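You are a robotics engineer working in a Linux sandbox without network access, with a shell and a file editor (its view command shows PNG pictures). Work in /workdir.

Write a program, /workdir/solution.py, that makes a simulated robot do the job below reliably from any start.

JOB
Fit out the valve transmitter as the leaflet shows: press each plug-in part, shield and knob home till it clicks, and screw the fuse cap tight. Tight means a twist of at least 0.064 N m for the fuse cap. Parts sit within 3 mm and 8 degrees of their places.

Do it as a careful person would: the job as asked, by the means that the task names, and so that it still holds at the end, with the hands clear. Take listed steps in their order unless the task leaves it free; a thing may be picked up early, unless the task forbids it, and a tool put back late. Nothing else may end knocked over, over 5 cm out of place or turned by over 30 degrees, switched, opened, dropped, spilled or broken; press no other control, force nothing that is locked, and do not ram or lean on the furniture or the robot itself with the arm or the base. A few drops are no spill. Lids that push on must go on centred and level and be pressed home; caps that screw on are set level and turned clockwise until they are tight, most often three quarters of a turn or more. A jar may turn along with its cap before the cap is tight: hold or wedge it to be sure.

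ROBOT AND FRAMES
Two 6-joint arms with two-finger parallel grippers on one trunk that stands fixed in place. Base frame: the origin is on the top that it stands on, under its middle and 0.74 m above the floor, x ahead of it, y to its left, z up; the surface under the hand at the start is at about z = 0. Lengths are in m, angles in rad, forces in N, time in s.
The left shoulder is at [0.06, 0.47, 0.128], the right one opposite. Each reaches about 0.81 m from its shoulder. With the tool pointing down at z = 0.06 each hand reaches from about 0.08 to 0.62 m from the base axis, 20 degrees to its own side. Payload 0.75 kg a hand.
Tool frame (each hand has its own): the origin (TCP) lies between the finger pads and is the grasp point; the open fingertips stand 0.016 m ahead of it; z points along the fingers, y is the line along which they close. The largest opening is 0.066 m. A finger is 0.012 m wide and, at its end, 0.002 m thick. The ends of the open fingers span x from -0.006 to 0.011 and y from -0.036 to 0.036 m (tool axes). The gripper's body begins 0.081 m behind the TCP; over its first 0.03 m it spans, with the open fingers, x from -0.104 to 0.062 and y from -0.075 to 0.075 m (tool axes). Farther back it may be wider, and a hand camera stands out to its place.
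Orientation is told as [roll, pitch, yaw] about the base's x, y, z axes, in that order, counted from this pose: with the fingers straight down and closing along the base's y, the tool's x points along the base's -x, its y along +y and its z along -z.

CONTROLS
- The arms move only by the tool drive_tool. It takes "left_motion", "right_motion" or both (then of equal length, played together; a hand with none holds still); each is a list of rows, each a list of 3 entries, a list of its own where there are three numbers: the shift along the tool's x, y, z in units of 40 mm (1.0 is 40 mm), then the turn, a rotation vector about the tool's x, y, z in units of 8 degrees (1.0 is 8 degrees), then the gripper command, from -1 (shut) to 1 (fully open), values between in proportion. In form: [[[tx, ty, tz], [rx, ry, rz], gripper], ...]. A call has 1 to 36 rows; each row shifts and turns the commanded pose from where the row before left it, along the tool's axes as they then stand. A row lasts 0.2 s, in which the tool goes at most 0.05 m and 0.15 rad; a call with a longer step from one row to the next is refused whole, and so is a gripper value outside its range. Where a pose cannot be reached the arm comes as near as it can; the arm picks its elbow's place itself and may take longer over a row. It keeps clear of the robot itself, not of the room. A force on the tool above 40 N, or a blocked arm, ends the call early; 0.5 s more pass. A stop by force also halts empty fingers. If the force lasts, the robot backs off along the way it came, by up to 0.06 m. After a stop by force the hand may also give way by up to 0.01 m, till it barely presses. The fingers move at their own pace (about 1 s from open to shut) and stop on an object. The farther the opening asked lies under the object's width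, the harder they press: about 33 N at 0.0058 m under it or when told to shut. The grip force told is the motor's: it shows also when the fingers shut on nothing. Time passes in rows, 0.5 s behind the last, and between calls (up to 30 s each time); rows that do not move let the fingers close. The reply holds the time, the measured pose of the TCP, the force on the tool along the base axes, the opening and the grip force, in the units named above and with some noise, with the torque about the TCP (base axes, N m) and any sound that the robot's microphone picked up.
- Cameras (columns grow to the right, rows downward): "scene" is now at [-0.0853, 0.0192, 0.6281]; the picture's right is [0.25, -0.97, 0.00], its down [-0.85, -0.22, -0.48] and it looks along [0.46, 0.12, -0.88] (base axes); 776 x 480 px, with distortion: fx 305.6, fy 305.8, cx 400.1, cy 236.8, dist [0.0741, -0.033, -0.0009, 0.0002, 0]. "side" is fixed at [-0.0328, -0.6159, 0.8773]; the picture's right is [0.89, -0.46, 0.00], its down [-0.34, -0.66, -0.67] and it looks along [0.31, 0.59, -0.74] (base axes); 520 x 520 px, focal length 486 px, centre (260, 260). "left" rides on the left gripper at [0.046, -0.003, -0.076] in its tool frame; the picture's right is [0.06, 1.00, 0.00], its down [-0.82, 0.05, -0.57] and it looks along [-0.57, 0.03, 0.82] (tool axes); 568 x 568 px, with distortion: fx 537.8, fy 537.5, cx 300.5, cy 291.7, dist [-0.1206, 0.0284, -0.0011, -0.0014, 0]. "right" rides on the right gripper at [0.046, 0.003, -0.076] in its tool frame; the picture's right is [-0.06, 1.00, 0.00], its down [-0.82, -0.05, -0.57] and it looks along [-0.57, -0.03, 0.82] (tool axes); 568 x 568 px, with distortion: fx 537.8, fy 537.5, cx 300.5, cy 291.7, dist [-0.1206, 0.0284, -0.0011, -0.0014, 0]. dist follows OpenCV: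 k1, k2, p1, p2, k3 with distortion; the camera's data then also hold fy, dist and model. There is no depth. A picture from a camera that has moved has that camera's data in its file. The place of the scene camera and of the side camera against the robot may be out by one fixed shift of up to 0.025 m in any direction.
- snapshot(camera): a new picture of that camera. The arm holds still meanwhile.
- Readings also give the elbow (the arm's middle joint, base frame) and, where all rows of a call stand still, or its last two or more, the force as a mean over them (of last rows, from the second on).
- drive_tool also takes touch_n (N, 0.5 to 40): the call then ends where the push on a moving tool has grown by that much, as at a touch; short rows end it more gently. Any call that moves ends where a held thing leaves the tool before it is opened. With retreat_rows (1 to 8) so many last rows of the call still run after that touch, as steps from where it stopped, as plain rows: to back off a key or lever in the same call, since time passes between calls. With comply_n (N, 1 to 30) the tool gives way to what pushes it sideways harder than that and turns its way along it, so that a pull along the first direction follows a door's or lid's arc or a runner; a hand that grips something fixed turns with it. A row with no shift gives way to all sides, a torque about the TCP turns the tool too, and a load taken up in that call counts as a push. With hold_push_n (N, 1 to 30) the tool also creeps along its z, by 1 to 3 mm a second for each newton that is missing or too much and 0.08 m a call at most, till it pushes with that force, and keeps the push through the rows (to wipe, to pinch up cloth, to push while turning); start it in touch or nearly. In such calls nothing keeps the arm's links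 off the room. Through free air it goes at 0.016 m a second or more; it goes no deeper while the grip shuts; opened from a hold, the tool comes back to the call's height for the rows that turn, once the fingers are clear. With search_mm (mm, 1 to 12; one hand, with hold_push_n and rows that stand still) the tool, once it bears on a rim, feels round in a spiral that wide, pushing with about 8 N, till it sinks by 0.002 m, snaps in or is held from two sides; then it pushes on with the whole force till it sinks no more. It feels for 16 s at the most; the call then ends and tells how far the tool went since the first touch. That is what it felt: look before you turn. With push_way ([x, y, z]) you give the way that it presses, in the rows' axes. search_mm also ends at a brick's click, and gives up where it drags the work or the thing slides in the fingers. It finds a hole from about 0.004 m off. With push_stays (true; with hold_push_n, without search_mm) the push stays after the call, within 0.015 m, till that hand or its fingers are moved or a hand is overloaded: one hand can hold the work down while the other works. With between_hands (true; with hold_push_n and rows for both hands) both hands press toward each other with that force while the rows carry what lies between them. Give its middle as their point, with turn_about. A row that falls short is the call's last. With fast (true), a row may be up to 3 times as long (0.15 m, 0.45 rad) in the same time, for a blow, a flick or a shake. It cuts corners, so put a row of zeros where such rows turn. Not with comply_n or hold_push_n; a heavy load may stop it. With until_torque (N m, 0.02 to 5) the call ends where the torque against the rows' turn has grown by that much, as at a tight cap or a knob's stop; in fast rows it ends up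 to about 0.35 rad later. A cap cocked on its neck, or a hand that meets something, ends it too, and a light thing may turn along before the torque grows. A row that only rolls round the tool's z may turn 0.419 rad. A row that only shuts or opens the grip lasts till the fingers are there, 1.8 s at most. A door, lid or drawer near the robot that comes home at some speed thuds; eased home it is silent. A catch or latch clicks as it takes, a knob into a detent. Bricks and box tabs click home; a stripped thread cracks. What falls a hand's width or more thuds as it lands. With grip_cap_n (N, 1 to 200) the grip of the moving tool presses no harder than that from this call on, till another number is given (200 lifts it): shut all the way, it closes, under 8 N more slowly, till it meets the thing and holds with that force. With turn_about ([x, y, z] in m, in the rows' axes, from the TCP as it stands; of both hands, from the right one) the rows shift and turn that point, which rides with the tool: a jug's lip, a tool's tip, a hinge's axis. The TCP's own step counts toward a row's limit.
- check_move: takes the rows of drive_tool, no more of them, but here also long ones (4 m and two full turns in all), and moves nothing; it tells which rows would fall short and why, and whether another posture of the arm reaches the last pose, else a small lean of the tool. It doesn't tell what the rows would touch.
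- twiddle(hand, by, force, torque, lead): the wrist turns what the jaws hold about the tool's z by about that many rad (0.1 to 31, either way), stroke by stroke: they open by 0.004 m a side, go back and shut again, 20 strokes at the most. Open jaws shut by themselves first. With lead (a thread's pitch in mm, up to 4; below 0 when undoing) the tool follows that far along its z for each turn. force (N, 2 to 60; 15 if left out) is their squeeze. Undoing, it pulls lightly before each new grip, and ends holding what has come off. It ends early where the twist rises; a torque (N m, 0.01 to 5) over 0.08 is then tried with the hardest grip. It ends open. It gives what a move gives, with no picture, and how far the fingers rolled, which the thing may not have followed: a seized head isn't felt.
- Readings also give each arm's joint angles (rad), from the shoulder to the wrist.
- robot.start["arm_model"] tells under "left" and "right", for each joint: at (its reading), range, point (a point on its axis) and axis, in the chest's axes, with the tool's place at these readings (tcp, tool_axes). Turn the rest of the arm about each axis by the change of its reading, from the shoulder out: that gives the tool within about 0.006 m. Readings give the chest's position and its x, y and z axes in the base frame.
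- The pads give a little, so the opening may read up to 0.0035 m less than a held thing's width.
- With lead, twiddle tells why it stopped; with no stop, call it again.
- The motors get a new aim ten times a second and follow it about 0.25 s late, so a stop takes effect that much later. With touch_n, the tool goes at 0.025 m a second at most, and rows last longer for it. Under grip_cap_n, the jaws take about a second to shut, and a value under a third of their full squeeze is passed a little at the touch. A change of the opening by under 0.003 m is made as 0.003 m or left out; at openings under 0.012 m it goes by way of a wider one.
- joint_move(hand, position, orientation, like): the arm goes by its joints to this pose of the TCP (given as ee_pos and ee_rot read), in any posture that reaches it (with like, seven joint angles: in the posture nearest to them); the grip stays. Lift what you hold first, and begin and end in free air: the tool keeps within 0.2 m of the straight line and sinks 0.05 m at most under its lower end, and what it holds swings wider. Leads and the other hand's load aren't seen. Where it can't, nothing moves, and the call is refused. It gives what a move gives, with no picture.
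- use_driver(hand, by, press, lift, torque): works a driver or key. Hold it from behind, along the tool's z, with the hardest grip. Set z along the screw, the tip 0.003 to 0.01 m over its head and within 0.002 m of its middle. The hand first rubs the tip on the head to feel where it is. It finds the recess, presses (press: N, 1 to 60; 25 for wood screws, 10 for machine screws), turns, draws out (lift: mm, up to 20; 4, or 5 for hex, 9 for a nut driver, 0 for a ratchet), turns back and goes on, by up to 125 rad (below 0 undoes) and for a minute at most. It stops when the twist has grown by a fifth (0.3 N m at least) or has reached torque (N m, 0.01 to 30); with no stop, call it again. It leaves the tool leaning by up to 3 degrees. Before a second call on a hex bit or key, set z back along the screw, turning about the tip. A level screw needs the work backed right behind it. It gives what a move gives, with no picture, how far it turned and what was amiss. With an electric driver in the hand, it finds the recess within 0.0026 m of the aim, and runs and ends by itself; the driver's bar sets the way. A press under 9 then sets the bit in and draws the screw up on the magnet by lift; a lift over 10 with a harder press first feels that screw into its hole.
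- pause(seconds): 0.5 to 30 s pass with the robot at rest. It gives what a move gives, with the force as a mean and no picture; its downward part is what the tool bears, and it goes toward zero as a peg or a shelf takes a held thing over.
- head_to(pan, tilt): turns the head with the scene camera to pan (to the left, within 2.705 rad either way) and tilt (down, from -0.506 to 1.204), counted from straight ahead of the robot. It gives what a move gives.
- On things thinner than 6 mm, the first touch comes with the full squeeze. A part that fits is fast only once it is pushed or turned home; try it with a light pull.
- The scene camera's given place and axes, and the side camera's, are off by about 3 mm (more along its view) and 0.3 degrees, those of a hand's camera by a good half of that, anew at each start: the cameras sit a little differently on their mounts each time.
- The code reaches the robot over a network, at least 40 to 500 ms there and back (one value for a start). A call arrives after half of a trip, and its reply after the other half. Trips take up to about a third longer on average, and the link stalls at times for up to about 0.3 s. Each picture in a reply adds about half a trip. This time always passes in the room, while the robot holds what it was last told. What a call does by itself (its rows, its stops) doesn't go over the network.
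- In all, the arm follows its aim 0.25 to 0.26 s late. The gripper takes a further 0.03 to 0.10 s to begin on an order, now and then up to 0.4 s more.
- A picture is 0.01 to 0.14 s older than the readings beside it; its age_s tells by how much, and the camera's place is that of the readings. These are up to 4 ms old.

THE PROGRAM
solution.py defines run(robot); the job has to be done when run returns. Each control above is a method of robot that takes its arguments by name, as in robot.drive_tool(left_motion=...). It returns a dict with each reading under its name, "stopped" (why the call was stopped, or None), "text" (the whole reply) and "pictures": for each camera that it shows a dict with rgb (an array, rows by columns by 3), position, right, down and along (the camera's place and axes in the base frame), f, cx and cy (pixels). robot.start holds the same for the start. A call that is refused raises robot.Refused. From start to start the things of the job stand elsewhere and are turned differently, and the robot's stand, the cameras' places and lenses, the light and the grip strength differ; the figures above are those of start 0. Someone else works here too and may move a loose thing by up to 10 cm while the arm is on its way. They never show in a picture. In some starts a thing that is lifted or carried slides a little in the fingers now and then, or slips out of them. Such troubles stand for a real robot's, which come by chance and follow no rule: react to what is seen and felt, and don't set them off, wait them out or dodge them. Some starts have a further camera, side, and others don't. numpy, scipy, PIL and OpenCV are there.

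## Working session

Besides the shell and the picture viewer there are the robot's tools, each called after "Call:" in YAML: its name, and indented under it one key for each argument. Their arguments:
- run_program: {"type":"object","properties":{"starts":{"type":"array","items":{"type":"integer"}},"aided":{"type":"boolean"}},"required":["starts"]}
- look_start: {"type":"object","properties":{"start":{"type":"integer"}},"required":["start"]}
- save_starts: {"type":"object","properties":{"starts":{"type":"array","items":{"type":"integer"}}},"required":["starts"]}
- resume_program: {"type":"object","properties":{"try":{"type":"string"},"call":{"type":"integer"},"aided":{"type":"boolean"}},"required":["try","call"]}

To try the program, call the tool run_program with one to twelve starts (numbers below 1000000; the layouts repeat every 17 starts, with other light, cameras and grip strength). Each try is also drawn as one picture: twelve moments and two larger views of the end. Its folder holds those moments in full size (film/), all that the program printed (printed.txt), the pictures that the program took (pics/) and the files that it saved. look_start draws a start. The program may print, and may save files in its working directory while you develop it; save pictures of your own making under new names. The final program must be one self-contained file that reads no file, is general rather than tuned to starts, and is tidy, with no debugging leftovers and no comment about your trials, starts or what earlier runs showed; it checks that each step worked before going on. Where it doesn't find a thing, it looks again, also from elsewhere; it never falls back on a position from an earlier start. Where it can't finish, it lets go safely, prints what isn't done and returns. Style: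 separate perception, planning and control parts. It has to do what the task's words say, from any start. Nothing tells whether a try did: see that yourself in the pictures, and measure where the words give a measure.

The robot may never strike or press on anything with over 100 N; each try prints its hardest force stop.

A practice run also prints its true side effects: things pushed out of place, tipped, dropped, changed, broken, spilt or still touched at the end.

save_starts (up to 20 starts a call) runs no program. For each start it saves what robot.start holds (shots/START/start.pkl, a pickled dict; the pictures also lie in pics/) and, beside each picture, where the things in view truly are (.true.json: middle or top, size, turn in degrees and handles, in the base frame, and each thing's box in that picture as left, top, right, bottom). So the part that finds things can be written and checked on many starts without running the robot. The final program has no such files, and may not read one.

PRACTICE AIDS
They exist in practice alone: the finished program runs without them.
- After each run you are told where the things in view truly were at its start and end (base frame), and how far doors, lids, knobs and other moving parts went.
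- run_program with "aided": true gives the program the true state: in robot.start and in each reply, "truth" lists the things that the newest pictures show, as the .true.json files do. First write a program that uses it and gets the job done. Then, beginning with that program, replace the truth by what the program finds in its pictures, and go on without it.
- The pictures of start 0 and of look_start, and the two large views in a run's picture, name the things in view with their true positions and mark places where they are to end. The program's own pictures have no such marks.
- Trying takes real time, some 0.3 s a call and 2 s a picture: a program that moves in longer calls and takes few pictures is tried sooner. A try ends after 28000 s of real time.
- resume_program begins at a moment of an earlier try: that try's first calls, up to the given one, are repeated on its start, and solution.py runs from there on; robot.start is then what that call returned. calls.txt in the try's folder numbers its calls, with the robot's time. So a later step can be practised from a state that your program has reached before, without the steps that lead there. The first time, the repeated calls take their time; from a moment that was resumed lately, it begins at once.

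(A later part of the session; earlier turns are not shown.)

```bash
cd /workdir; cat src/i_detect.py src/e_parts.py
```

```text
# ======================================================================
# Perception: measuring a part
# ======================================================================

VIEW_SLACK = np.array([0.0004] * 3 + [0.002] * 3)
LEAST_EVIDENCE = 0.3
# How well the kinds with faint edges match as a rule.
USUAL_MATCH = {"coil": 0.56, "output valve": 0.54, "cooler": 0.56, "small valve": 0.44, "fuse": 0.45}


def pose_prior(kind, pose, frame, spread):
    """What is known of a part's pose, in its own frame, if it may be off by a spread in another frame."""
    carry = adjoint(inverse(frame) @ pose)
    return carry.T @ np.diag(np.asarray(spread, float) ** -2) @ carry + np.diag([0] * 5 + [1e8 * kind.is_round])


def resting_prior(part, reach=0.004, turn=0.1):
    return pose_prior(part.kind, part.pose, shift(*part.middle), (reach, reach, 0.0008, 0.008, 0.008, turn))


def fit_views(pictures, outline, guess, prior, widths, screens=(), slack=VIEW_SLACK):
    """Fits one pose to several pictures, each of which may be a little off; gives it and how each picture sees it."""
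    own_prior = np.diag(slack ** -2)
    pose, errors = guess, np.zeros((len(pictures), 6))

    def as_seen():
        return [p.pose @ from_vector(error) @ inverse(p.pose) @ pose for p, error in zip(pictures, errors)]

    for width in widths:
        views = []
        for index, (picture, seen) in enumerate(zip(pictures, as_seen())):
            match = EdgeMatch(picture, outline, seen, width * picture.sharpness(seen), screens)
            if match.count >= 8:
                views.append((index, match, adjoint(inverse(seen) @ picture.pose)))
        drift, change, steps = to_vector(inverse(guess) @ pose), np.zeros(6), np.zeros_like(errors)
        for _ in range(3):
            matrix, vector, solvers = prior.copy(), -prior @ drift, []
            for index, match, carry in views:
                information, pull, _ = match.equations(change + carry @ steps[index])
                own = np.linalg.inv(carry.T @ information @ carry + own_prior)
                own_pull, link = carry.T @ pull - own_prior @ errors[index], information @ carry
                matrix += information - link @ own @ link.T
                vector += pull - link @ own @ own_pull
                solvers.append((index, own, own_pull, link))
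            change = np.linalg.solve(matrix, vector)
            for index, own, own_pull, link in solvers:
                steps[index] = own @ (own_pull - link.T @ change)
        pose, errors = pose @ from_vector(change), errors + steps
    return pose, as_seen()


def edge_evidence(picture, outline, pose, screens=()):
    """For each edge point in sight, how clearly the picture has a like edge there, from 0 to 1; and its direction."""
    _, pixels, tangents = edge_samples(picture, outline, pose, screens)
    if not len(pixels):
        return np.zeros(0), np.zeros(0, int)
    normals = np.c_[-tangents[:, 1], tangents[:, 0]]
    grid = np.stack(np.meshgrid(np.arange(-2, 3), (-1.5, 0, 1.5)), -1).reshape(-1, 2)
    patches = sample_image(picture.tones, pixels[:, None] + grid[:, :1] * normals[:, None] + grid[:, 1:] * tangents[:, None])
    patches = patches.reshape(-1, 3, 5, 3)
    across = np.linalg.norm((patches[:, :, 2:] - patches[:, :, :-2]).mean(1), axis=2).max(1) / 2
    along = np.linalg.norm((patches[:, 2, 1:4] - patches[:, 0, 1:4]).mean(1), axis=1) / 3
    edge = np.maximum(across - 2 * along - 0.4, 0)
    return edge / (edge + 2.5), direction_bins(tangents)


def mean_evidence(picture, outline, pose, screens=()):
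    return np.r_[edge_evidence(picture, outline, pose, screens)[0], np.zeros(15)].mean()


def colour_features(rgb):
    red, green, blue = np.moveaxis(np.log(rgb.astype(np.float32) + 4), -1, 0)
    return np.stack([red - green, blue - green, (red + green + blue) / 3], -1)


def colour_match(features, colour):
    return np.exp(-0.25 * (((features - np.float32(colour[0])) / np.float32(colour[1])) ** 2).sum(-1))


def seen_colours(picture, kind, pose, screens):
    """The colour, against the table's, of each coloured stretch of a part; nan where it is out of sight."""
    eye = (inverse(pose) @ picture.pose[:, 3])[:3]
    colours = np.full((len(kind.colours), 3), np.nan)
    for row, (bottom, top, _) in zip(colours, kind.colours):
        grid = np.meshgrid(*[np.linspace(-0.45, 0.45, 3) * half for half in kind.half], np.linspace(bottom, top, 4))
        points = np.stack(grid, -1).reshape(-1, 3) * MM
        if abs(pose[Z, Z]) < 0.7:
            points[:, :2] += 0.6 * unit(eye[:2]) * kind.half * MM
        world = move_points(pose, points)
        pixels = picture.project(world)
        shows = picture.shows(pixels) & ~screened(world, picture.pose[:3, 3], screens)
        if shows.mean() > 0.6:
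            row[:] = np.median(colour_features(sample_image(picture.rgb, pixels[None, shows])[0]), 0) - picture.table
    return colours


def best_pictures(pictures, point, screens, count):
    """The pictures that show a point best."""
    showing = [p for p in pictures if p.shows(p.project(point), 25) and (inverse(p.pose) @ np.r_[point, 1])[Z] > 0.03
               and not screened(point[None], p.pose[:3, 3], screens)[0]]
    return sorted(showing, key=lambda p: np.linalg.norm(p.pose[:3, 3] - point))[:count]


def outline_match(kind, pictures, poses, screens):
    """How well a part's edges are borne out, with those of every direction in every picture having their say."""
    found = [edge_evidence(picture, kind.outline, pose, screens) for picture, pose in zip(pictures, poses)]
    groups = [evidence[ways // 2 == way] for evidence, ways in found for way in range(4) if (ways // 2 == way).sum() >= 3]
    if not groups:
        return 0.0
    counts = np.array([len(group) for group in groups])
    level = np.exp(np.average(np.log([group.mean() + 0.03 for group in groups]), weights=np.sqrt(counts)))
    return level * counts.sum() / (counts.sum() + 30)


def likeness(kind, pictures, poses, screens):
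    """How well a part matches the pictures, each with its own pose of the part; about 1 for a part in plain view."""
    colours = [seen_colours(picture, kind, pose, screens) for picture, pose in zip(pictures, poses)]
    matches = []
    for index, (_, _, colour) in enumerate(kind.colours):
        found = [row[index] for row in colours if not np.isnan(row[index, 0])]
        matches.append(colour_match(np.median(found, 0), colour) if found else 0.4)
    return float(outline_match(kind, pictures, poses, screens) * np.mean(matches) ** 0.5 / USUAL_MATCH.get(kind.name, 0.62))


def appraise(part, pictures, screens, widths=(2.5, 1.6, 1)):
    """Refines the pose of a part on the table, and scores how well it matches."""
    pictures = best_pictures(pictures, part.middle, screens, 5)
    part.pose, seen = fit_views(pictures, part.kind.outline, part.pose, resting_prior(part), widths, screens)
    part.score = likeness(part.kind, pictures, seen, screens)
    return part


def slid_guesses(picture, outline, pose, plane, screens, reach=0.012, count=3):
    """The likeliest poses of a thing that may have slid in the x-y plane of a frame, and turned in it."""
    maps = edge_maps(picture, 3)
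    steps = np.arange(-reach, reach + 1e-6, 0.001)
    slides = np.stack(np.meshgrid(steps, steps), -1).reshape(-1, 2) @ plane[:3, :2].T
    guesses = []
    for turn in np.arange(-32, 33, 4) * DEG:
        guess = plane @ spin(Z, turn) @ inverse(plane) @ pose
        points, _, tangents = edge_samples(picture, outline, guess, screens)
        pixels = picture.project(move_points(guess, points) + slides[:, None])
        cells = (np.clip(pixels, 0, picture.size - 3) / 3).astype(int)
        found = np.where(picture.shows(pixels), maps[direction_bins(tangents), cells[..., 1], cells[..., 0]], 0.15)
        scores = found.sum(1) / (len(points) + 20)
        guesses.append((scores.max(), shift(*slides[scores.argmax()]) @ guess))
    return [guess for _, guess in sorted(guesses, key=lambda pair: -pair[0])[:count]]


def track(picture, kind, pose, plane, screens, spread):
    """Measures a part near where it is expected, unless it has clearly slid; gives its pose and edge evidence."""
    results = []
    for index, guess in enumerate([pose] + slid_guesses(picture, kind.outline, pose, plane, screens)):
        prior = pose_prior(kind, guess, plane, spread)
        widths = (2, 1.4, 1) if index else (4, 3, 2, 1.4, 1)
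        seen = fit_views([picture], kind.outline, guess, prior, widths, screens)[1][0]
        evidence = mean_evidence(picture, kind.outline, seen, screens)
        results.append((evidence - 0.06 * bool(index), seen, evidence))
    trace("   track", np.array([r[2] for r in results]) * 100, [to_vector(inverse(plane) @ r[1] @ inverse(pose) @ plane)[[0, 1, 5]] * (1e3, 1e3, 57) for r in results])
    return max(results, key=lambda result: result[0])[1:]


# ======================================================================
# Perception: finding parts on the table
# ======================================================================

CELL = 0.0015
LEAST_SCORE, SURE_SCORE = 0.45, 0.72
LEVELS = np.array([0, 5, 10, 15, 20, 30, 38]) * MM


class TopView:
    """Edges and colours of many pictures, laid together on level planes over a patch of the table."""

    def __init__(self, pictures, low, high, screens, is_open):
        self.low = np.array(low)
        self.x, self.y = np.meshgrid(*[np.arange(a, b, CELL) for a, b in zip(low, high)])
        self.is_open = is_open(np.stack([self.x, self.y, np.full_like(self.x, 0.005)], -1))
        edges = np.zeros((len(LEVELS), 8) + self.x.shape, np.float32)
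        colours = np.zeros((len(LEVELS),) + self.x.shape + (3,), np.float32)
        weights = np.full((len(LEVELS),) + self.x.shape, 1e-3, np.float32)
        for picture in pictures:
            for level, height in enumerate(LEVELS):
                window, pixels, weight = self.coverage(picture, height, screens)
                if window is not None:
                    edges[level][(slice(None),) + window] += weight * oriented_edges(sample_image(picture.tones, pixels))
                    features = colour_features(sample_image(picture.rgb, pixels)) - picture.table
                    colours[level][window] += weight[..., None] * features
                    weights[level][window] += weight
        self.edges = edges / (weights[:, None] + 0.25)
        self.colours = colours / weights[..., None]

    def coverage(self, picture, height, screens):
        """The cells that a picture shows at a height: their window, their pixels and how well they are seen."""
        coarse = np.stack(np.broadcast_arrays(self.x[::4, ::4], self.y[::4, ::4], height), -1)
        eye = picture.pose[:3, 3]
        steep = unit(eye - coarse)[..., Z]
        shows = picture.shows(picture.project(coarse)) & (steep > 0.6) & ((coarse - eye) @ picture.pose[:3, Z] > 0.03)
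        shows[shows] = ~screened(coarse[shows], eye, screens)
        if not shows.any():
            return None, None, None
        rows, columns = np.nonzero(shows)
        window = np.s_[4 * rows.min():4 * rows.max() + 1, 4 * columns.min():4 * columns.max() + 1]
        pixels = picture.project(np.stack(np.broadcast_arrays(self.x[window], self.y[window], height), -1))
        weight = np.kron(shows * steep ** 4, np.ones((4, 4)))[window] * picture.shows(pixels)
        return window, pixels, cv2.erode(weight.astype(np.float32), np.ones((3, 3)))

    def summed(self, maps, offsets):
        """For each cell, the mean of what the maps hold at the offsets from it."""
        total = np.zeros(self.x.shape, np.float32)
        rows, columns = total.shape
        for image, (dx, dy) in zip(maps, np.round(offsets / CELL).astype(int)):
            total[max(-dy, 0):rows - max(dy, 0), max(-dx, 0):columns - max(dx, 0)] += \
                image[max(dy, 0):rows + min(dy, 0), max(dx, 0):columns + min(dx, 0)]
        return total / len(offsets)

    def scores(self, kind, pose, tints):
        """How much each cell looks like the middle of a part in this pose."""
        points, directions = kind.outline.seen_from((inverse(pose) @ (0, 0, 5, 1))[:3])
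        points, directions = move_points(pose, points), directions @ pose[:3, :3].T
        kept = np.flatnonzero(np.abs(directions[:, Z]) < 0.8)
        kept = kept[::max(len(kept) // 45, 1)]
        levels, ways = np.abs(points[kept, Z:] - LEVELS).argmin(1), direction_bins(directions[kept, :2])
        edge = self.summed([self.edges[level, way] for level, way in zip(levels, ways)], points[kept, :2])
        spots = [(tint, (pose @ (0, 0, z * MM, 1))[:2]) for tint, (bottom, top, _) in zip(tints, kind.colours)
                 for z in np.linspace(bottom, top, 3)]
        tint = self.summed([image for image, _ in spots], np.array([offset for _, offset in spots]))
        return edge * np.sqrt(tint + 0.05)

    def candidates(self, kind, posture, count):
        """The likeliest places of a kind of part in a posture."""
        rest = resting_pose(kind, posture)
        upright = abs(rest[Z, Z]) > 0.7
        level = np.abs((kind.height if upright else 2 * rest[Z, 3] / MM - 2) * MM - LEVELS).argmin()
        tints = [cv2.blur(colour_match(self.colours[level], colour), (3, 3)) for _, _, colour in kind.colours]
        turns = [0.0] if upright and kind.is_round else np.arange(0, 360, 6 if kind.height > 55 else 10) * DEG
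        best, best_turn = np.zeros(self.x.shape, np.float32), np.zeros(self.x.shape)
        for turn in turns:
            scores = self.scores(kind, spin(Z, turn) @ rest, tints) * self.is_open
            best_turn[scores > best] = turn
            best = np.maximum(best, scores)
        found = []
        for _ in range(count):
            cell = np.unravel_index(best.argmax(), best.shape)
            pose = shift(self.x[cell], self.y[cell]) @ spin(Z, best_turn[cell]) @ rest
            found.append(Part(kind, pose, posture, float(best[cell])))
            best[np.hypot(self.x - self.x[cell], self.y - self.y[cell]) < 0.012] = 0
        return found

    def leave_out(self, part):
        points = np.stack([self.x, self.y, np.full_like(self.x, part.middle[Z])], -1)
        self.is_open &= part.solids()[0].distance(points) > 0.003


def marks_evidence(pictures, kind, pose, screens):
    """The summed evidence for a part's one-ended details, and the number of points that it rests on."""
    prior = pose_prior(kind, pose, pose, [0.001] * 3 + [0.01] * 3)
    seen = fit_views(pictures, kind.outline, pose, prior, (1.2, 0.8), screens)[1]
    evidence = np.concatenate([edge_evidence(p, kind.marks, view, screens)[0] for p, view in zip(pictures, seen)])
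    return evidence.sum(), len(evidence)


def way_round_merit(part, pictures, screens):
    """A part's score, raised by the one-ended details that are seen and lowered by those that should be but are not."""
    near = best_pictures(pictures, part.middle, screens, 5)
    if part.kind.marks is None or not near:
        return part.score / 2
    total, count = marks_evidence(near, part.kind, part.pose, screens)
    return part.score / 2 + (total - 0.14 * count) / (count + 10)


def turned_round(part):
    """The part end for end, about the middle of its body and, if it lies, about that of its whole length."""
    kind, upright = part.kind, abs(part.pose[Z, Z]) > 0.7
    posture = {"standing": "upside down", "upside down": "standing"}.get(part.posture, part.posture)
    turn = spin(X if upright else int(np.abs(part.pose[Z, :2]).argmax()), np.pi)
    return [Part(kind, part.pose @ shift(z=length * MM) @ turn, posture)
            for length in {kind.height, kind.height - kind.pins * (not upright)}]


def right_way_round(part, pictures, screens):
    """Of a part and the same part turned end for end, the one that matches better, and by how much."""
    given = appraise(Part(part.kind, part.pose, part.posture), pictures, screens)
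    turned = max((appraise(other, pictures, screens) for other in turned_round(part)), key=lambda other: other.score)
    lead = way_round_merit(given, pictures, screens) - way_round_merit(turned, pictures, screens)
    trace("   way round", part.kind.name, lead, given.score, turned.score)
    return given if lead > 0 else turned, lead


def find_parts(view, pictures, bench, any_posture):
    """Looks for the parts that are lacking on the bench, the biggest first."""
    found, known, lacking, screens = [], bench.parts, bench.lacking(), bench.screens()
    for part in known:
        view.leave_out(part)
    for kind in sorted((KINDS[name] for name in lacking), key=lambda k: -k.bulk):
        postures = postures_of(kind) if any_posture else postures_of(kind)[:1]
        candidates = [appraise(candidate, pictures, screens) for posture in postures
                      for candidate in view.candidates(kind, posture, lacking[kind.name] + (6 if kind.bulk < 1500 else 2))]
        chosen, phantoms = [], [phantom for phantom in bench.phantoms if phantom.kind is kind]
        for part in sorted(candidates, key=lambda candidate: -candidate.score):
            clashes = any(part.overlaps(other) for other in known + found + chosen)
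            clashes |= any(np.linalg.norm(part.middle - phantom.middle) < 0.005 for phantom in phantoms)
            if part.score > LEAST_SCORE and not clashes and len(chosen) < lacking[kind.name]:
                if part.posture != "standing" or kind.lies:
                    part, lead = right_way_round(part, pictures, screens)
                    part.certainty = min(abs(lead), 0.9) * (kind.name != "shield")
                chosen.append(part)
                view.leave_out(part)
        found += chosen
    return found


# ======================================================================
# The parts, in mm: the origin at the middle of the foot, z up the part
# ======================================================================

def turned_outline(profile, circles, cores):
    """A round part from its profile of (radius, height) pairs, its circular edges and its opaque lengths."""
    outline = Outline()
    for lower, upper in zip(profile, profile[1:]):
        if upper[1] - lower[1] > 1.8:
            outline.flank(0, 0, lower, upper, int(np.hypot(*np.subtract(upper, lower)) / 2.2) + 1)
    for radius, height in circles:
        outline.circle(0, 0, height, radius, int(2.4 * radius) + 4)
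    for radius, bottom, top in cores:
        outline.tube(0, 0, bottom, top, 0, radius)
    return outline


def valve_outline(profile, circles, cores, plate):
    radius, bottom, top = plate
    outline = turned_outline(profile, circles, cores + [plate])
    outline.flank(0, 0, (radius, bottom + 2), (radius, top - 2), int((top - bottom) / 4))
    return outline


def can_outline(half_x, half_y, height, seam=None):
    outline = Outline()
    outline.block((-half_x, -half_y, 0), (half_x, half_y, height), 1.5, 1.8)
    if seam:
        outline.rectangle(0, 0, seam, half_x, half_y, 3)
    return outline


def marks_on(body, pins=(), pin_length=0, rings=()):
    """Details that show at one end of a part only: pins at (x, y) places, and rings of (radius, height)."""
    outline = Outline()
    outline.tubes, outline.boxes = body.tubes, body.boxes
    for x, y in pins:
        outline.line((x, y, -0.8), (x, y, -pin_length), 4)
    for radius, height in rings:
        outline.circle(0, 0, height, radius, 20)
    return outline


def pin_ring(radius):
    return [(radius * np.cos(angle), radius * np.sin(angle)) for angle in np.arange(16) * np.pi / 8]


@dataclass
class Kind:
    """What a kind of part looks like and where it can be held."""
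    name: str
    half: tuple         # half its size along x and y
    height: float
    pins: float
    is_round: bool
    lies: bool          # how it is usually found
    outline: Outline
    colours: list       # (from height, to height, colour)
    marks: Outline = None

    @property
    def bulk(self):
        return self.height * self.half[X] * self.half[Y]


# Colours as the logarithm of red to green, blue to green and brightness, against the table's; then the leeway of each.
ORANGE = (0.51, -0.41, -0.43), (0.14, 0.17, 0.4)
BROWN = (0.19, 0.02, -0.9), (0.1, 0.1, 0.35)
GLASS = (-0.09, 0.17, -0.42), (0.05, 0.06, 0.25)
SILVER = (-0.07, 0.18, 0.1), (0.05, 0.06, 0.7)
BLACK = (-0.06, 0.15, -1.0), (0.08, 0.09, 0.4)
GREEN = (-0.74, -0.32, -0.5), (0.35, 0.2, 0.35)
STEEL = (-0.06, 0.17, 0.1), (0.06, 0.08, 0.7)
MAROON = (0.76, 0.14, -0.42), (0.3, 0.1, 0.45)
CREAM = (-0.02, 0.02, 0.41), (0.05, 0.07, 0.35)
CRYSTAL_COLOURS = {"red": ((0.87, 0.12, -0.43), (0.35, 0.1, 0.45)), "yellow": ((0.1, -0.95, 0), (0.08, 0.45, 0.45)),
                   "blue": ((-0.41, 0.8, -0.3), (0.25, 0.3, 0.45))}


def describe_kinds():
    coil = turned_outline([(15, 1.6), (15, 21), (15.7, 21), (15.7, 55), (15, 55), (15, 58.4)],
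                          [(13.4, 0), (15, 1.6), (15, 58.4), (13.4, 60)], [(13.4, 0, 60), (15, 1.6, 58.4)])
    output = valve_outline([(16.4, 1.5), (16.4, 21.2), (15.7, 21.2), (18, 27.5), (18, 74), (12.9, 82.8), (6.3, 85.2),
                            (4.4, 85.2), (4.4, 95)], [(14.9, 0), (16.4, 1.5), (16.4, 21.2), (3.9, 95.2), (15.5, 31.6),
                                                      (15.5, 68.7)],
                           [(14.9, 0, 2), (16.4, 1.5, 21.2), (3.9, 85, 95.2)], (11.1, 31.6, 68.7))
    small = valve_outline([(10.5, 1.2), (10.5, 37.5), (5.4, 44.4), (2.1, 47.7)], [(9.3, 0), (9.1, 8.2), (9.1, 33.3)],
                          [(9.3, 0, 3)], (6.7, 8.2, 33.3))
    shield = turned_outline([(15.5, 0), (15.5, 59.5)], [(15.5, 0), (15.5, 59.5)], [(15.5, 0, 59.5)])
    cooler = turned_outline([(12.9, 1), (12.9, 18)], [(12.9, 18), (12.9, 1), (8, 18)], [(12.9, 0, 18)])
    fuse = turned_outline([(5, 1), (5, 37)], [(4.3, 38), (5, 28.4), (5, 9.6), (5, 1)], [(5, 1, 37), (4.3, 0, 38)])
    cap = turned_outline([(12.3, 0), (12.3, 20), (13.1, 20), (13.1, 31)], [(12.3, 0), (13.1, 31)],
                         [(12.3, 0, 20), (13.1, 20, 31)])
    knob = turned_outline([(15.8, 0), (15.8, 2.3), (11.8, 2.3), (11.8, 21)], [(15.8, 0), (15.8, 2.3), (11.8, 21)],
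                          [(15.8, 0, 2.3), (11.8, 0, 21)])
    relay, crystal = can_outline(14, 14, 37, 7), can_outline(4.5, 9.5, 24)
    crystal_pins = marks_on(crystal, [(0, side * y) for side in (-1, 1) for y in (5.5, 6.7)], 4)
    kinds = [
        Kind("coil", (15.8, 15.8), 60, 7, True, True, coil, [(4, 56, ORANGE)], marks_on(coil, pin_ring(9), 7)),
        Kind("output valve", (18, 18), 95.2, 9, True, True, output, [(4, 18, BROWN), (35, 65, GLASS)]),
        Kind("cooler", (12.9, 12.9), 18, 0, True, False, cooler, [(16, 18, SILVER)]),
        Kind("small valve", (10.5, 10.5), 47.7, 6.5, True, True, small, [(12, 30, GLASS)],
             marks_on(small, pin_ring(6), 6.5)),
        Kind("shield", (15.5, 15.5), 59.5, 0, True, True, shield, [(5, 55, BLACK)], marks_on(shield, rings=[(5.6, 59.5)])),
        Kind("relay", (14, 14), 37, 7, False, True, relay, [(1.5, 5.5, BLACK), (10, 34, GREEN)]),
        Kind("fuse", (5, 5), 38, 0, True, False, fuse, [(30, 37, STEEL)]),
        Kind("fuse cap", (13.1, 13.1), 31, 0, True, False, cap, [(20, 31, MAROON)]),
        Kind("knob", (15.8, 15.8), 21, 0, True, False, knob, [(18, 21, CREAM)])]
    kinds += [Kind(name + " crystal", (4.5, 9.5), 24, 4, False, True, crystal, [(4, 20, colour)], crystal_pins)
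              for name, colour in CRYSTAL_COLOURS.items()]
    return {kind.name: kind for kind in kinds}


KINDS = describe_kinds()
PART_COUNTS = {name: 1 for name in KINDS} | {"output valve": 2, "cooler": 2, "small valve": 3, "shield": 3, "knob": 2}


def resting_pose(kind, posture):
    """A part's pose on a table, with the middle of its footprint at the origin."""
    if posture == "standing":
        return np.eye(4)
    if posture == "upside down":
        return shift(z=kind.height * MM) @ spin(X, np.pi)
    if posture == "lying":
        return shift(-kind.height / 2 * MM, 0, kind.half[X] * MM) @ spin(Y, np.pi / 2)
    return shift(-kind.height / 2 * MM, 0, kind.half[Y] * MM) @ spin(Y, np.pi / 2) @ spin(Z, np.pi / 2)


def postures_of(kind):
    """The ways in which a part can rest on the table, the usual one first."""
    postures = ["lying", "standing"] if kind.lies else ["standing", "lying"]
    if not kind.name.endswith("valve") and kind.name != "fuse":
        postures.append("upside down")
    return postures + ["on edge"] * (kind.half[X] != kind.half[Y])


# Round parts that are thinner in places: radius, from height, to height.
STEPPED = {"output valve": [(18, -9, 84), (4.5, 84, 95.2)], "knob": [(11.8, 0, 21), (15.8, 0, 2.3)]}


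def part_solids(kind, pose):
    if not kind.is_round:
        return [Solid.box(pose, *[(-half * MM, half * MM) for half in kind.half], (-kind.pins * MM, kind.height * MM))]
    posts = STEPPED.get(kind.name, [(kind.half[X], -kind.pins, kind.height)])
    return [Solid.post(pose, *np.array(post) * MM) for post in posts]


def part_balls(kind, pose):
    """Balls that cover a part."""
    radius = (kind.half[X] if kind.is_round else np.hypot(*kind.half) * 0.9) * MM
    ends = np.array([(0, 0, -kind.pins * MM + 0.6 * radius), (0, 0, kind.height * MM - 0.6 * radius)])
    return ball_row(*move_points(pose, ends), int(kind.height * MM / radius) + 2, radius)


@dataclass(eq=False)
class Part:
    kind: Kind
    pose: np.ndarray
    posture: str
    score: float = 0.0
    certainty: float = 1.0  # how well its foot is known from its top
    seat: "Seat" = None     # where it stands on the chassis, if it does
    misfits: Counter = field(default_factory=Counter)       # how often each seat has failed to take it

    @property
    def middle(self):
        return (self.pose @ (0, 0, self.kind.height / 2 * MM, 1))[:3]

    def solids(self):
        return part_solids(self.kind, self.pose)

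    def overlaps(self, other):
        """Whether the two could not both be there."""
        small, big = sorted((self, other), key=lambda part: part.kind.bulk)
        spine = move_points(small.pose, np.linspace(0.1, 0.8, 7)[:, None] * (0, 0, small.kind.height * MM))
        return big.solids()[0].distance(spine).min() - min(small.kind.half) * MM < -0.004


# Where the fingers may hold each kind: from height, to height, and the widths there along y and along x.
HOLDS = {"coil": (3, 58, (31, 31)), "output valve": (28, 73, (36, 36)), "cooler": (2, 18, (25.8, 25.8)),
         "small valve": (3, 37, (21, 21)), "shield": (2, 59, (31, 31)), "relay": (2, 36, (28, 28)),
         "fuse": (2, 37, (10, 10)), "fuse cap": (3, 31, (25.5, 25.5)), "knob": (5, 21, (23.5, 23.5))}
HOLDS |= {name + " crystal": (1, 23, (19, 9)) for name in CRYSTAL_COLOURS}
# Where the fingertips press on each kind from above: the height, and the opening between them.
PRESSES = {"coil": (60, 12), "output valve": (85, 14), "cooler": (18, 12), "small valve": (45, 9), "shield": (59.5, 18),
           "relay": (37, 12), "knob": (21, 12)} | {name + " crystal": (24, 0) for name in CRYSTAL_COLOURS}
# Kinds whose members look alike, though each may latch on one of their seats only.
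PAIRED = ("shield", "knob")


@dataclass(eq=False)
class Seat:
    """Where a part is to stand, in mm on the chassis: its foot, and the foot's height at the rim it has to pass."""
    kind: str
    x: float
    y: float
    z: float
    rim: float
    clear: float = 0        # the height of whatever the part has to be lowered over first
    clicks: bool = True

    @property
    def depth(self):
        return (self.rim - self.z) * MM

    @property
    def lift(self):
        """How far above the seat the part is free to move sideways."""
        return (max(self.rim + KINDS[self.kind].pins, self.clear) - self.z) * MM

    def pose(self, chassis):
        return chassis @ shift(self.x * MM, self.y * MM, self.z * MM)


def leaflet_steps():
    """The seats in the order in which the leaflet fills them."""
    def inside(kind, socket, clicks=True):
        return Seat(kind, *socket[:2], KINDS[kind].pins - 1, socket[-1], clicks=clicks)

    seats = [inside("coil", COIL_SOCKET)] + [inside("output valve", socket) for socket in OUTPUT_SOCKETS]
    seats += [Seat("cooler", *socket[:2], 93.5, 103.3, clicks=False) for socket in OUTPUT_SOCKETS]
    seats += [inside("small valve", socket) for socket in SMALL_SOCKETS]
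    seats += [Seat("shield", *socket[:2], -1, socket[-1], 54) for socket in SMALL_SOCKETS]
    seats += [inside("relay", RELAY_SOCKET), inside("fuse", FUSE_HOLDER, False)]
    seats += [Seat("fuse cap", *FUSE_HOLDER[:2], 18.8, FUSE_HOLDER[-1], 38, False)]
    seats += [inside(colour + " crystal", socket) for colour, socket in CRYSTAL_SOCKETS.items()]
    return seats + [Seat("knob", *shaft[:2], 4.6, shaft[-1]) for shaft in SHAFTS]
```

```bash
cd /workdir; for s in 17 20 21 23; do echo == $s; grep -E "STEP|TROUBLE|NO MOVE|REFASTEN|ADAPT|^search|OUTCOME (blocked|silent)|examine|pop|thud" runs/034_start$s/out.txt | cut -c1-150 | awk '/^STEP/{printf "%s%s ", $2, $(NF-2); next} {print "\n   " $0}' | grep -v '^$'; done
```

```text
== 17
      examine blue crystal 0.966 2
   search None 50 {} [('output valve', 'lying', 1.16), ('output valve', 'lying', 1.01), ('coil', 'lying', 0.97), ('shield', 'lying', 1.14), ('shield', 'l
0#119 1#169 
      ADAPT [-3.  -0.2 -1.6  0.1 62.8  3.8]
2#200 3#231 4#256 5#279 6#309 7#362 8#393 
      examine shield 1.142 2
      examine shield 1.247 2
      examine shield 1.198 2
      OUTCOME blocked [339.9  56.6  50. ]
      ADAPT [  1.6  -0.1   3.4   0.1 -65.7  -1.9]
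      OUTCOME silent [339.9  56.6  50. ]
9#481 10#516 11#573 12#602 13#627 14#768 15#822 
      ADAPT [   8.6   -0.1   -7.8    1.3 -221.1   -0.1]
      examine yellow crystal 0.1 3
   search [ 0.3 -0.3  0. ] 5 {'yellow crystal': 1} [('knob', 'standing', 1.13), ('knob', 'standing', 1.03), ('blue crystal', 'lying', 1.0)]
   search None 36 {'yellow crystal': 1} [('knob', 'standing', 1.09), ('knob', 'standing', 1.07), ('blue crystal', 'lying', 1.0)]
   search None 36 {'yellow crystal': 1} [('knob', 'standing', 1.09), ('knob', 'standing', 1.09), ('blue crystal', 'lying', 1.01)]
== 20
   search None 51 {} [('output valve', 'lying', 1.07), ('output valve', 'lying', 0.96), ('coil', 'lying', 0.93), ('shield', 'lying', 1.2), ('shield', 'ly
0#112 
      examine coil 0.011 3
   search [0.3 0.4 0. ] 5 {} [('output valve', 'lying', 1.07), ('output valve', 'lying', 0.96), ('shield', 'lying', 1.2), ('shield', 'lying', 1.15), ('sh
1#157 2#190 3#265 4#292 5#318 6#350 7#384 8#415 
      examine shield 1.285 2
      examine shield 1.166 2
      examine shield 0.937 2
      OUTCOME silent [339.6   4.9  50. ]
      OUTCOME blocked [ 339.2 -111.1   50. ]
      OUTCOME silent [ 339.2 -111.1   50. ]
9#529 10#567 11#624 12#676 13#704 14#850 15#902 
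      examine yellow crystal 0.971 2
16#958 17#1009 18#1040 
== 21
   search None 48 {} [('output valve', 'lying', 1.08), ('output valve', 'lying', 1.03), ('coil', 'lying', 1.05), ('shield', 'lying', 1.25), ('shield', 'l
0#113 1#164 2#193 3#246 
      examine cooler 0.758 3
      examine cooler 0.796 3
      HEARD pop
      OUTCOME blocked [354.5  -8.1 144.5]
      HEARD pop
4#293 5#318 6#349 7#405 
   NO MOVE
   search None 31 {} [('shield', 'lying', 1.2), ('shield', 'lying', 1.18), ('shield', 'lying', 1.18), ('relay', 'lying', 1.01), ('fuse cap', 'upside down
   NO MOVE
   search None 31 {} [('shield', 'lying', 1.2), ('shield', 'lying', 1.18), ('shield', 'lying', 1.17), ('relay', 'lying', 1.01), ('fuse cap', 'upside down
   NO MOVE
== 23
      examine cooler 0.954 2
   search None 49 {} [('output valve', 'lying', 1.06), ('output valve', 'lying', 1.03), ('coil', 'lying', 1.11), ('shield', 'lying', 1.24), ('shield', 'l
0#116 1#145 2#175 3#228 4#254 5#280 6#309 7#341 8#369 
      examine shield 1.259 2
      examine shield 1.174 2
      examine shield 1.174 2
9#416 
      OUTCOME silent [294.    1.4  50. ]
      ADAPT [ 2.4 -0.2 -3.9  0.8 22.4 -2.3]
10#475 11#535 
      examine relay 0.759 2
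      ADAPT [ 1.3 -0.1 -4.3 -4.3 -3.7  5.3]
12#594 13#621 14#766 
      OUTCOME blocked [237. 159.  54.]
      ADAPT [-1.6 -0.2 -2.6 -6.7  4.3 -3.6]
15#831 16#905 
      examine blue crystal 0.963 2
17#955 18#982 
```

```bash
cd /workdir; awk '/^STEP 15/,/^search/' runs/034_start17/out.txt | cut -c1-200; ls runs/034_start17/o08[2-9]*; cat dev/v.py
```

```text
STEP 15 yellow crystal #822 clicks 0
MOVE #822 t=1913.4 yellow crystal lying [ 190.8 -170.1    4.5] right tau 100 [14.   0.  10.5] -> lying [ 337.6 -389.4    4.5] cost 41.314 35.0 35.0 cpu 229
travel left 2 None [ 0.1 -0.1  2.7 -0.3 -3.8  2. ]
travel right 2 None [-1.5  0.2  0.4 -1.1 -3.4 -1. ]
   track [58.7 58.6 54.5 57.6] [array([0.6, 1.2, 0.4]), array([0.6, 1.2, 0.4]), array([0.7, 1.3, 1.8]), array([ 1.2,  1.2, -1.5])]
   before grasp 0.587 0.598 [ 0.1  1.4 -0.4  6.4  0.1  0. ]
   TRUE pre #825 [0.6 2.1 0.4] (90, -97.0) 89.992
   way round yellow crystal 0.372 0.593 0.592
   settle [ 0.  -0.1  0.2  0.6  0.8  0. ] [-0.7 -0.6  0.1  1.1  0.6 -1.3]
   settle [ 0.2 -0.6 -0.3 -3.1 -0.9  1.2] [ 0.1  0.8  0.  -3.1  1.2  1.1]
   shut 17.9 19.0 [ 0.2 -0.6 -0.3] [-0.7  0.3  0. ]
   in hand 0.396 [ 0.6 -0.  -0.2 -0.6 -1.  -0.2]
   in hand 0.4 [ 0.6 -0.   0.6 -0.5  0.6 -0.2]
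   TRUE ref #833 [ 1.2  1.9 -0.2] (90, -97.0) 89.958
   slide 0.0 [0. 0.] 0.391 0.391 0.396 down [-0.2  1. ]
   in hand 0.48 [ 0.5 -0.   0.1 -0.5 -0.2 -0.2]
   TRUE held #835 [ 1.4  2.4 -0.8] (90, -97.0) 90.253
travel right 4 None [ 0.7  3.9 -0.5 -0.6  1.9 -0.1]
   slide 0.0 [0. 0.] 0.329 0.329 0.329 down [-0.2  1. ]
   in hand 0.445 [ 0.3 -0.   0.  -0.3 -0.2 -0.1]
   TRUE held #837 [-0.1  1.6 -1.8] (90, 0.0) 89.869
   let go
MOVE #844 t=1980.3 yellow crystal lying [ 337.4 -401.3    4.5] right tau 40 [16.  0. 28.] -> racked [ 282.1 -261.6   10.5] cost 30.964 35.0 35.0 cpu 238
travel right 4 None [-0.3 -2.3  0.2 -1.4  2.3 -1.8]
   track [57.3 57.4 57.3 57.2] [array([-0.2,  1.7, -0. ]), array([-0.2,  2. , -0. ]), array([-0.1,  1.8, -1.5]), array([-0.3,  2.2,  1.4])]
   before grasp 0.573 0.748 [ 0.2  0.2 -1.7 -0.8 -1.9 -0.1]
   TRUE pre #847 [-0.2  0.6  0.3] (90, -1.0) 90.109
   way round yellow crystal 0.084 0.745 0.75
travel right 2 None [-2.  -6.8  4.8  1.9 -2.4 -3.5]
   settle [-0.5  0.9 -0.5  3.   1.1  2.4] [ 1.7  2.7  1.1  2.   0.7 -3.1]
   settle [-0.6  0.7  0.   3.5  3.9  1.9] [ 0.9  1.9 -0.3 -0.3  3.7  1.3]
   shut 17.9 19.0 [-0.6  0.7  0. ] [-0.7  0.7  0. ]
   in hand 0.369 [-0.8  0.   0.1 -0.1  7.6 -0.4]
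   in hand 0.369 [-0.8  0.   0.1 -0.1  7.7 -0.4]
   TRUE ref #856 [0.6 0.7 1. ] (89, -3.0) 89.672
   slide -12.0 [-6. 10.] 0.257 0.08 0.257 down [0.8 0.6]
   in hand 0.367 [ 0.2  0.1  0.3  1.2  0.5 -0.4]
   TRUE held #858 [ 0.4 -7.9  4.1] (89, -3.0) 77.259
   ADAPT [   8.6   -0.1   -7.8    1.3 -221.1   -0.1]
travel right 4 None [-3.7 -0.8  0.   0.5  2.1 -3.7]
   slide 0.0 [0. 0.] 0.335 0.335 0.34 down [-0.5  0.9]
   in hand 0.613 [-0.1 -0.1  0.3 -0.7  7.8  2.2]
   TRUE held #860 [3.6 1.7 9.3] (11, -89.0) 0.532
   chassis [0. 0.] 0.0 0
   settle [ 0.3  0.1  0.1 -0.7  1.9  0.4] [-0.4  2.3 -3.3 -0.1  3.1 -0.2]
   hover [ 0.3  0.1 10.6 -0.7  1.9  0.4]
   sink 0 [-0.  -0.3  4.9 -2.8  1.5  4.9] [1.8 1.2 0.5]
   sink 0 [-0.1 -0.5 -0.   2.1  2.7  1.5] [-1.3 -0.2 -0.7]
   OUTCOME home [ 282.1 -261.6   10.5]
   let go
MOVE #867 t=2032.0 yellow crystal racked [ 282.1 -261.6   22.5] right tau -25 [-0. -1. 33.] -> fitted [283.7 106.4  54. ] cost 12.193 25.0 25.0 cpu 240
travel right 2 None [ 1.1 -3.5 -0.4 -1.5  1.2  5.9]
   track [13.5 32.  34.1 30.7] [array([ 0.9, -0.6,  1.6]), array([ -1.7, -12.7, -35.8]), array([-1.3, -4.7, 33.2]), array([ -0.3, -12.6, -24.2])]
   before grasp 0.341 0.212 [ -0.9  -4.9  -0.1 -25.5 -30.1 581.6]
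   TRUE pre #870 [-0.8  5.3 -5.4] (49, -90.0) 2.228
travel right 2 None [-2.6 -2.  -0.4  5.8  2.6 -5.1]
travel right 2 None [ 2.1 -1.4 -3.2 -2.3  3.3  5. ]
   examine yellow crystal 0.1 3
travel right 2 None [ 1.5 -1.5  0.5 -0.1 -0.3  0.7]
travel right 2 None [ 3.2  0.3 -1.3 -2.7  0.5  6.4]
travel right 2 None [ 7.  -5.2 -0.6 -4.5 -1.4 12.6]
travel right 2 None [-0.4 -1.5 -1.9  0.6  1.8 -0.5]
travel right 2 None [ 1.5 -4.9  0.1 -1.5 -2.1  3.2]
search [ 0.3 -0.3  0. ] 5 {'yellow crystal': 1} [('knob', 'standing', 1.13), ('knob', 'standing', 1.03), ('blue crystal', 'lying', 1.0)]
runs/034_start17/o0825_pre.jpg
runs/034_start17/o0833_ref.jpg
runs/034_start17/o0835_held.jpg
runs/034_start17/o0837_held.jpg
runs/034_start17/o0847_pre.jpg
runs/034_start17/o0856_ref.jpg
runs/034_start17/o0858_held.jpg
runs/034_start17/o0860_held.jpg
runs/034_start17/o0870_examine.jpg
runs/034_start17/o0870_pre.jpg
runs/034_start17/o0872_examine.jpg
runs/034_start17/o0874_examine.jpg
import sys,glob,cv2
from mont import *
# v.py RUN COLS SCALE pattern|number ...
r=sys.argv[1];d=sorted(glob.glob('/workdir/runs/%s*'%r.replace('/','_start')))[0]
F=[f for p in sys.argv[4:] for f in sorted(glob.glob(d+'/o%04d_*.jpg'%int(p)) if p.isdigit() else glob.glob(d+'/'+p+'.png')+glob.glob(d+'/'+p+'.jpg'))]
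mont([cv2.imread(f)[...,::-1] for f in F],int(sys.argv[2]),scale=float(sys.argv[3]),labels=[f.split('/')[-1][:-4] for f in F])
```

```bash
cd /workdir; awk '/^STEP 3/,/^STEP 4/' runs/034_start21/out.txt | cut -c1-200; cat src/d_chassis.py
```

```text
STEP 3 cooler #246 clicks 0
MOVE #246 t=579.9 cooler standing [124.4 346.6   9.6] left tau 30 [ 4.   0.  20.5] -> fitted [354.5  -8.1 144.5] cost 11.736 41.8 41.8 cpu 94
travel left 3 None [-1.1 -1.3 -2.6 -0.7  0.4 -0.6]
   track [28.4 26.7 26.3 27. ] [array([-0., -0.,  0.]), array([-0. ,  0.1, 27.9]), array([-0.1,  0.1, -4. ]), array([ -0.1,  -0. , -27.9])]
   before grasp 0.284 0.381 [-0.  -0.   0.1  0.   0.   0. ]
   TRUE pre #249 [-1.4 -0.6 -0.7] (0, 68.0) 0.138
travel left 3 None [ 1.1 -3.4 -0.9  0.3  0.5 -1.1]
travel left 2 None [-1.3  1.3 -6.5 -2.8  6.2 -3.3]
   examine cooler 0.758 3
MOVE #253 t=598.9 cooler standing [124.5 346.6   9.9] left tau 30 [ 4.   0.  20.5] -> fitted [354.5  -8.1 144.5] cost 11.735 41.8 41.8 cpu 98
travel left 2 None [-0.7 -0.4 -4.4 -0.4  1.2 -3.9]
   track [27.4 29.1 27.7 27.5] [array([ 0.3, -0.1, -0. ]), array([ 0.3, -0.1, 15.9]), array([ 0.3, -0.2, 31.8]), array([ 0.3, -0.1, -0. ])]
   before grasp 0.274 0.358 [ 0.3  0.1  0.1 -0.   0.  -0. ]
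   TRUE pre #255 [-1.8 -0.5 -1. ] (0, 68.0) 0.21
travel left 2 None [-0.8 -2.1 -2.6 -1.2  0.5 -2.5]
travel left 2 None [-2.   1.4 -3.7 -1.3  2.2  2.7]
   examine cooler 0.796 3
MOVE #259 t=610.9 cooler standing [124.7 346.6  10.1] left tau 30 [ 4.   0.  20.5] -> fitted [354.5  -8.1 144.5] cost 11.728 41.8 41.8 cpu 102
travel left 2 None [ 3.8  2.7 -5.9 -2.   3.9  3.6]
   track [30.5 30.1 30.5 31.6] [array([-0. ,  0.3, -0. ]), array([-0.1,  0.3, 23.9]), array([-0. ,  0.3, -0. ]), array([ -0. ,   0.3, -31.8])]
   before grasp 0.305 0.377 [-0.2  0.2 -0.  -0.   0.  -0. ]
   TRUE pre #261 [-1.7 -0.9 -1.1] (0, 68.0) 0.287
   settle [ 0.3  0.3  1.  -5.4 -0.8 -3.5] [ 1.9 -6.8  0.8  0.6  1.7  5.6]
   settle [-0.7  0.6  0.2 -1.2 -1.5 -2.4] [-2.2 -4.4  3.6  0.6 -1.  -0.3]
   shut 24.5 25.8 [-0.7  0.6  0.2] [-0.8  0.4  0.3]
   in hand 0.282 [ 0.1 -0.1 -0.1  0.2  0.2 -0. ]
   in hand 0.283 [ 0.2 -0.1 -0.   0.1  0.1 -0. ]
   TRUE ref #269 [-1.5 -0.7 -1.1] (0, 68.0) 0.282
   slide 0.0 [0. 0.] 0.39 0.39 0.402 down [-0.5  0.9]
   in hand 0.383 [ 0.1  0.1  0.1 -0.1 -0.5 -0. ]
   TRUE held #271 [-1.3 -0.6 -1.5] (0, 68.0) 0.332
travel left 3 None [ 2.8 -3.5  1.1  0.3 -2.6  3.9]
   slide 1.5 [ 0.  -0.5] 0.347 0.325 0.347 down [-0.5  0.9]
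   in hand 0.398 [ 0.  -0.1 -0.   0.   0.1  0. ]
   TRUE held #273 [-1.1 -0.2 -1.4] (0, -157.0) 1.326
   chassis [ 0.7 -0.5] 0.789 216
   settle [ 0.6 -1.1  0.4 -1.6 -6.   1.4] [-2.1  0.7 -1.8  4.6 -5.  -2.4]
   settle [-0.5 -0.3 -0.6  2.5 -1.1 -1.8] [-1.9  1.4 -1.   2.7  0.8 -0.7]
   hover [-0.3  0.5 12.2 -1.1 -2.5 -1.8]
   sink 0 [-0.3  0.1  8.2  3.3  1.4 -0.8] [0.2 2.2 3.6]
   sink 0 [-0.1  0.1  8.3  2.6  4.4 -0.1] [ 1.4 -0.9  5.5]
   HEARD pop
   OUTCOME blocked [354.5  -8.1 144.5]
   HEARD snap
travel left 2 None [-1.7 -2.   1.3  4.3 -0.5 -6.3]
   slide 0.0 [0. 0.] 0.35 0.35 0.35 down [-0.5  0.9]
   in hand 0.474 [-0.  -0.   0.1  0.   0.2  0. ]
   TRUE held #282 [-0.1 -0.1 -1.7] (1, -157.0) 0.097
   chassis [ 0.  -0.5] 0.792 213
   settle [ 1.2 -0.   0.1  1.5 -0.8  5.2] [ 0.4  1.9 -4.   4.2  0.8 -6.3]
   settle [ 0.2 -0.3  0.5 -1.7  0.8 -2.8] [ 1.1  1.1 -2.8 -3.2  2.2  3.9]
   hover [-0.3 -0.2 13.3  0.8  1.7 -2.8]
   HEARD pop
   sink 0 [-0.5 -0.3  7.8  0.9  1.6  0.8] [ 1.3 -1.6  0.4]
   HEARD snap
   sink 0 [-0.   0.1  3.3 -1.  -1.3 -0.7] [-2.1  3.  -2.7]
   OUTCOME home [354.5  -8.1 144.5]
   let go
travel left 2 None [-1.3  3.1 -2.3  8.4 -1.6 -3.2]
   seated cooler 0.666 [ -0.4  -0.1   0.8 -30.7   1.6  -0. ]
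STEP 4 cooler #293 clicks 0


# ======================================================================
# The transmitter, in mm: x to the back, y to the left, z up from its top
# ======================================================================

DECK_HEIGHT = 0.051
CHAMFER = 1.45
BODY = (-94.8, -149.9, -44.3), (94.8, 149.9, 0)
FOOTPRINT = (-94.8, -149.9, -50), BODY[1]
TRANSFORMER = (29.7, 63, -2), (74.8, 136.6, 60)
TRANSFORMER_BELLS = (18.3, 72.8, 10), (86.3, 126.8, 50)
# x, y, outer radius, inner radius, height
COIL_SOCKET = (56, -114, 18.85, 15.35, 17)
OUTPUT_SOCKETS = [(56, y, 20.55, 16.7, 19) for y in (-48, 18)]
SMALL_SOCKETS = [(-6, y, 13.5, 10.85, 16) for y in (18, -40, -98)]
FUSE_HOLDER = (-12, 124, 8.9, 5.5, 21.9)
SHAFTS = [(-64, y, 3, 0, 15) for y in (-50, -112)]
ROUND_SOCKETS = [COIL_SOCKET, *OUTPUT_SOCKETS, *SMALL_SOCKETS, FUSE_HOLDER]
# x, y, inner half sizes along x and y, wall, height
RELAY_SOCKET = (-12, 72, 14.35, 14.35, 3.05, 12.8)
CRYSTAL_SOCKETS = {colour: (-62, y, 4.85, 9.85, 3.1, 10) for colour, y in (("red", 118), ("yellow", 68), ("blue", 18))}
SQUARE_SOCKETS = [RELAY_SOCKET, *CRYSTAL_SOCKETS.values()]


def chassis_outline():
    outline = Outline()
    outline.block(*BODY, 3, 8)
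    outline.block(*TRANSFORMER, 4.7, 5.5)
    outline.box(*TRANSFORMER_BELLS)
    for x, y, outer, inner, height in ROUND_SOCKETS:
        for z, radius in ((height, outer), (height - CHAMFER, inner), (0, outer), (0, inner)):
            outline.circle(x, y, z, radius, int(1.7 * outer))
        outline.flank(x, y, (outer, 0), (outer, height), 3)
        outline.tube(x, y, 0, height - CHAMFER, inner, outer)
        outline.tube(x, y, 0, height, inner + CHAMFER, outer)
    for x, y, half_x, half_y, wall, height in SQUARE_SOCKETS:
        for z, grown in ((height, wall), (height - CHAMFER, 0), (0, wall), (0, 0)):
            outline.rectangle(x, y, z, half_x + grown, half_y + grown)
        left, right, back, front = y + half_y + wall, y - half_y - wall, x + half_x + wall, x - half_x - wall
        for thickness, top in ((wall, height - CHAMFER), (wall - CHAMFER, height)):
            outline.box((front, right, 0), (front + thickness, left, top))
            outline.box((back - thickness, right, 0), (back, left, top))
            outline.box((front, right, 0), (back, right + thickness, top))
            outline.box((front, left - thickness, 0), (back, left, top))
    for x, y, radius, _, height in SHAFTS:
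        outline.circle(x, y, height, radius, 8)
        outline.flank(x, y, (radius, 3), (radius, height), 3)
        outline.tube(x, y, 0, height, 0, radius)
    return outline


CHASSIS_OUTLINE = chassis_outline()

# What stands round the transmitter, in the same frame: corners of boxes.
RACKS = [((-72, 180, -50), (72, 330, -28.5)), ((-87, -360, -50), (17, -180, -33))]
# The racks' holes for each kind of part: x, y, height of the rim.
RACK_FLOOR = -44.5
RACK_HOLES = {"coil": [(-36, 293, -28.5)], "output valve": [(36, 219, -28.5), (36, 293, -28.5)],
              "relay": [(-36, 219, -28.5)], "small valve": [(-5, y, -33) for y in (-215, -270, -325)],
              "fuse": [(-65, -342, -33)]}
RACK_HOLES |= {colour + " crystal": [(-65, y, -33) for y in (-204, -252, -300)] for colour in CRYSTAL_SOCKETS}
WALLS = [((-700, 610, -50), (700, 900, 900)), ((395, -900, -50), (700, 900, 900))]
TABLE = (-390, -600), (380, 600)
# The leaflet's frame lies at the middle of its lower edge, x up the sheet.
LEAFLET_SIZE = 300, 420
LEAFLET_LEAN = 60 * DEG


def box_solid(frame, corners):
    return Solid.box(frame, *np.transpose(corners) * MM)


def chassis_solids(chassis):
    boxes = [FOOTPRINT, TRANSFORMER, TRANSFORMER_BELLS, *RACKS, *WALLS]
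    boxes += [((x - half_x - wall, y - half_y - wall, 0), (x + half_x + wall, y + half_y + wall, height))
              for x, y, half_x, half_y, wall, height in SQUARE_SOCKETS]
    posts = [Solid.post(chassis @ shift(x * MM, y * MM), outer * MM, 0, height * MM)
             for x, y, outer, _, height in ROUND_SOCKETS + SHAFTS]
    return [box_solid(chassis, corners) for corners in boxes] + posts


def leaflet_solid(leaflet, margin=4):
    length, width = LEAFLET_SIZE
    return box_solid(leaflet, ((-10, -width / 2 - margin, -170), (length + margin, width / 2 + margin, margin)))


def screen_outline(boxes):
    outline = Outline()
    for corners in boxes:
        outline.box(*corners)
    return outline


def leaflet_outline():
    length, width = LEAFLET_SIZE
    outline = screen_outline([((1, 1 - width / 2, -170), (length - 1, width / 2 - 1, -1))])
    outline.rectangle(length / 2, 0, 0, length / 2, width / 2, 6)
    return outline


LEAFLET_OUTLINE = leaflet_outline()
BULK_OUTLINE = screen_outline([FOOTPRINT, TRANSFORMER, TRANSFORMER_BELLS, *RACKS])
```

```bash
cd /workdir/dev; python v.py 034/17 4 0.8 847 856 858 860 870 872 874
```

```text
(no output)
```

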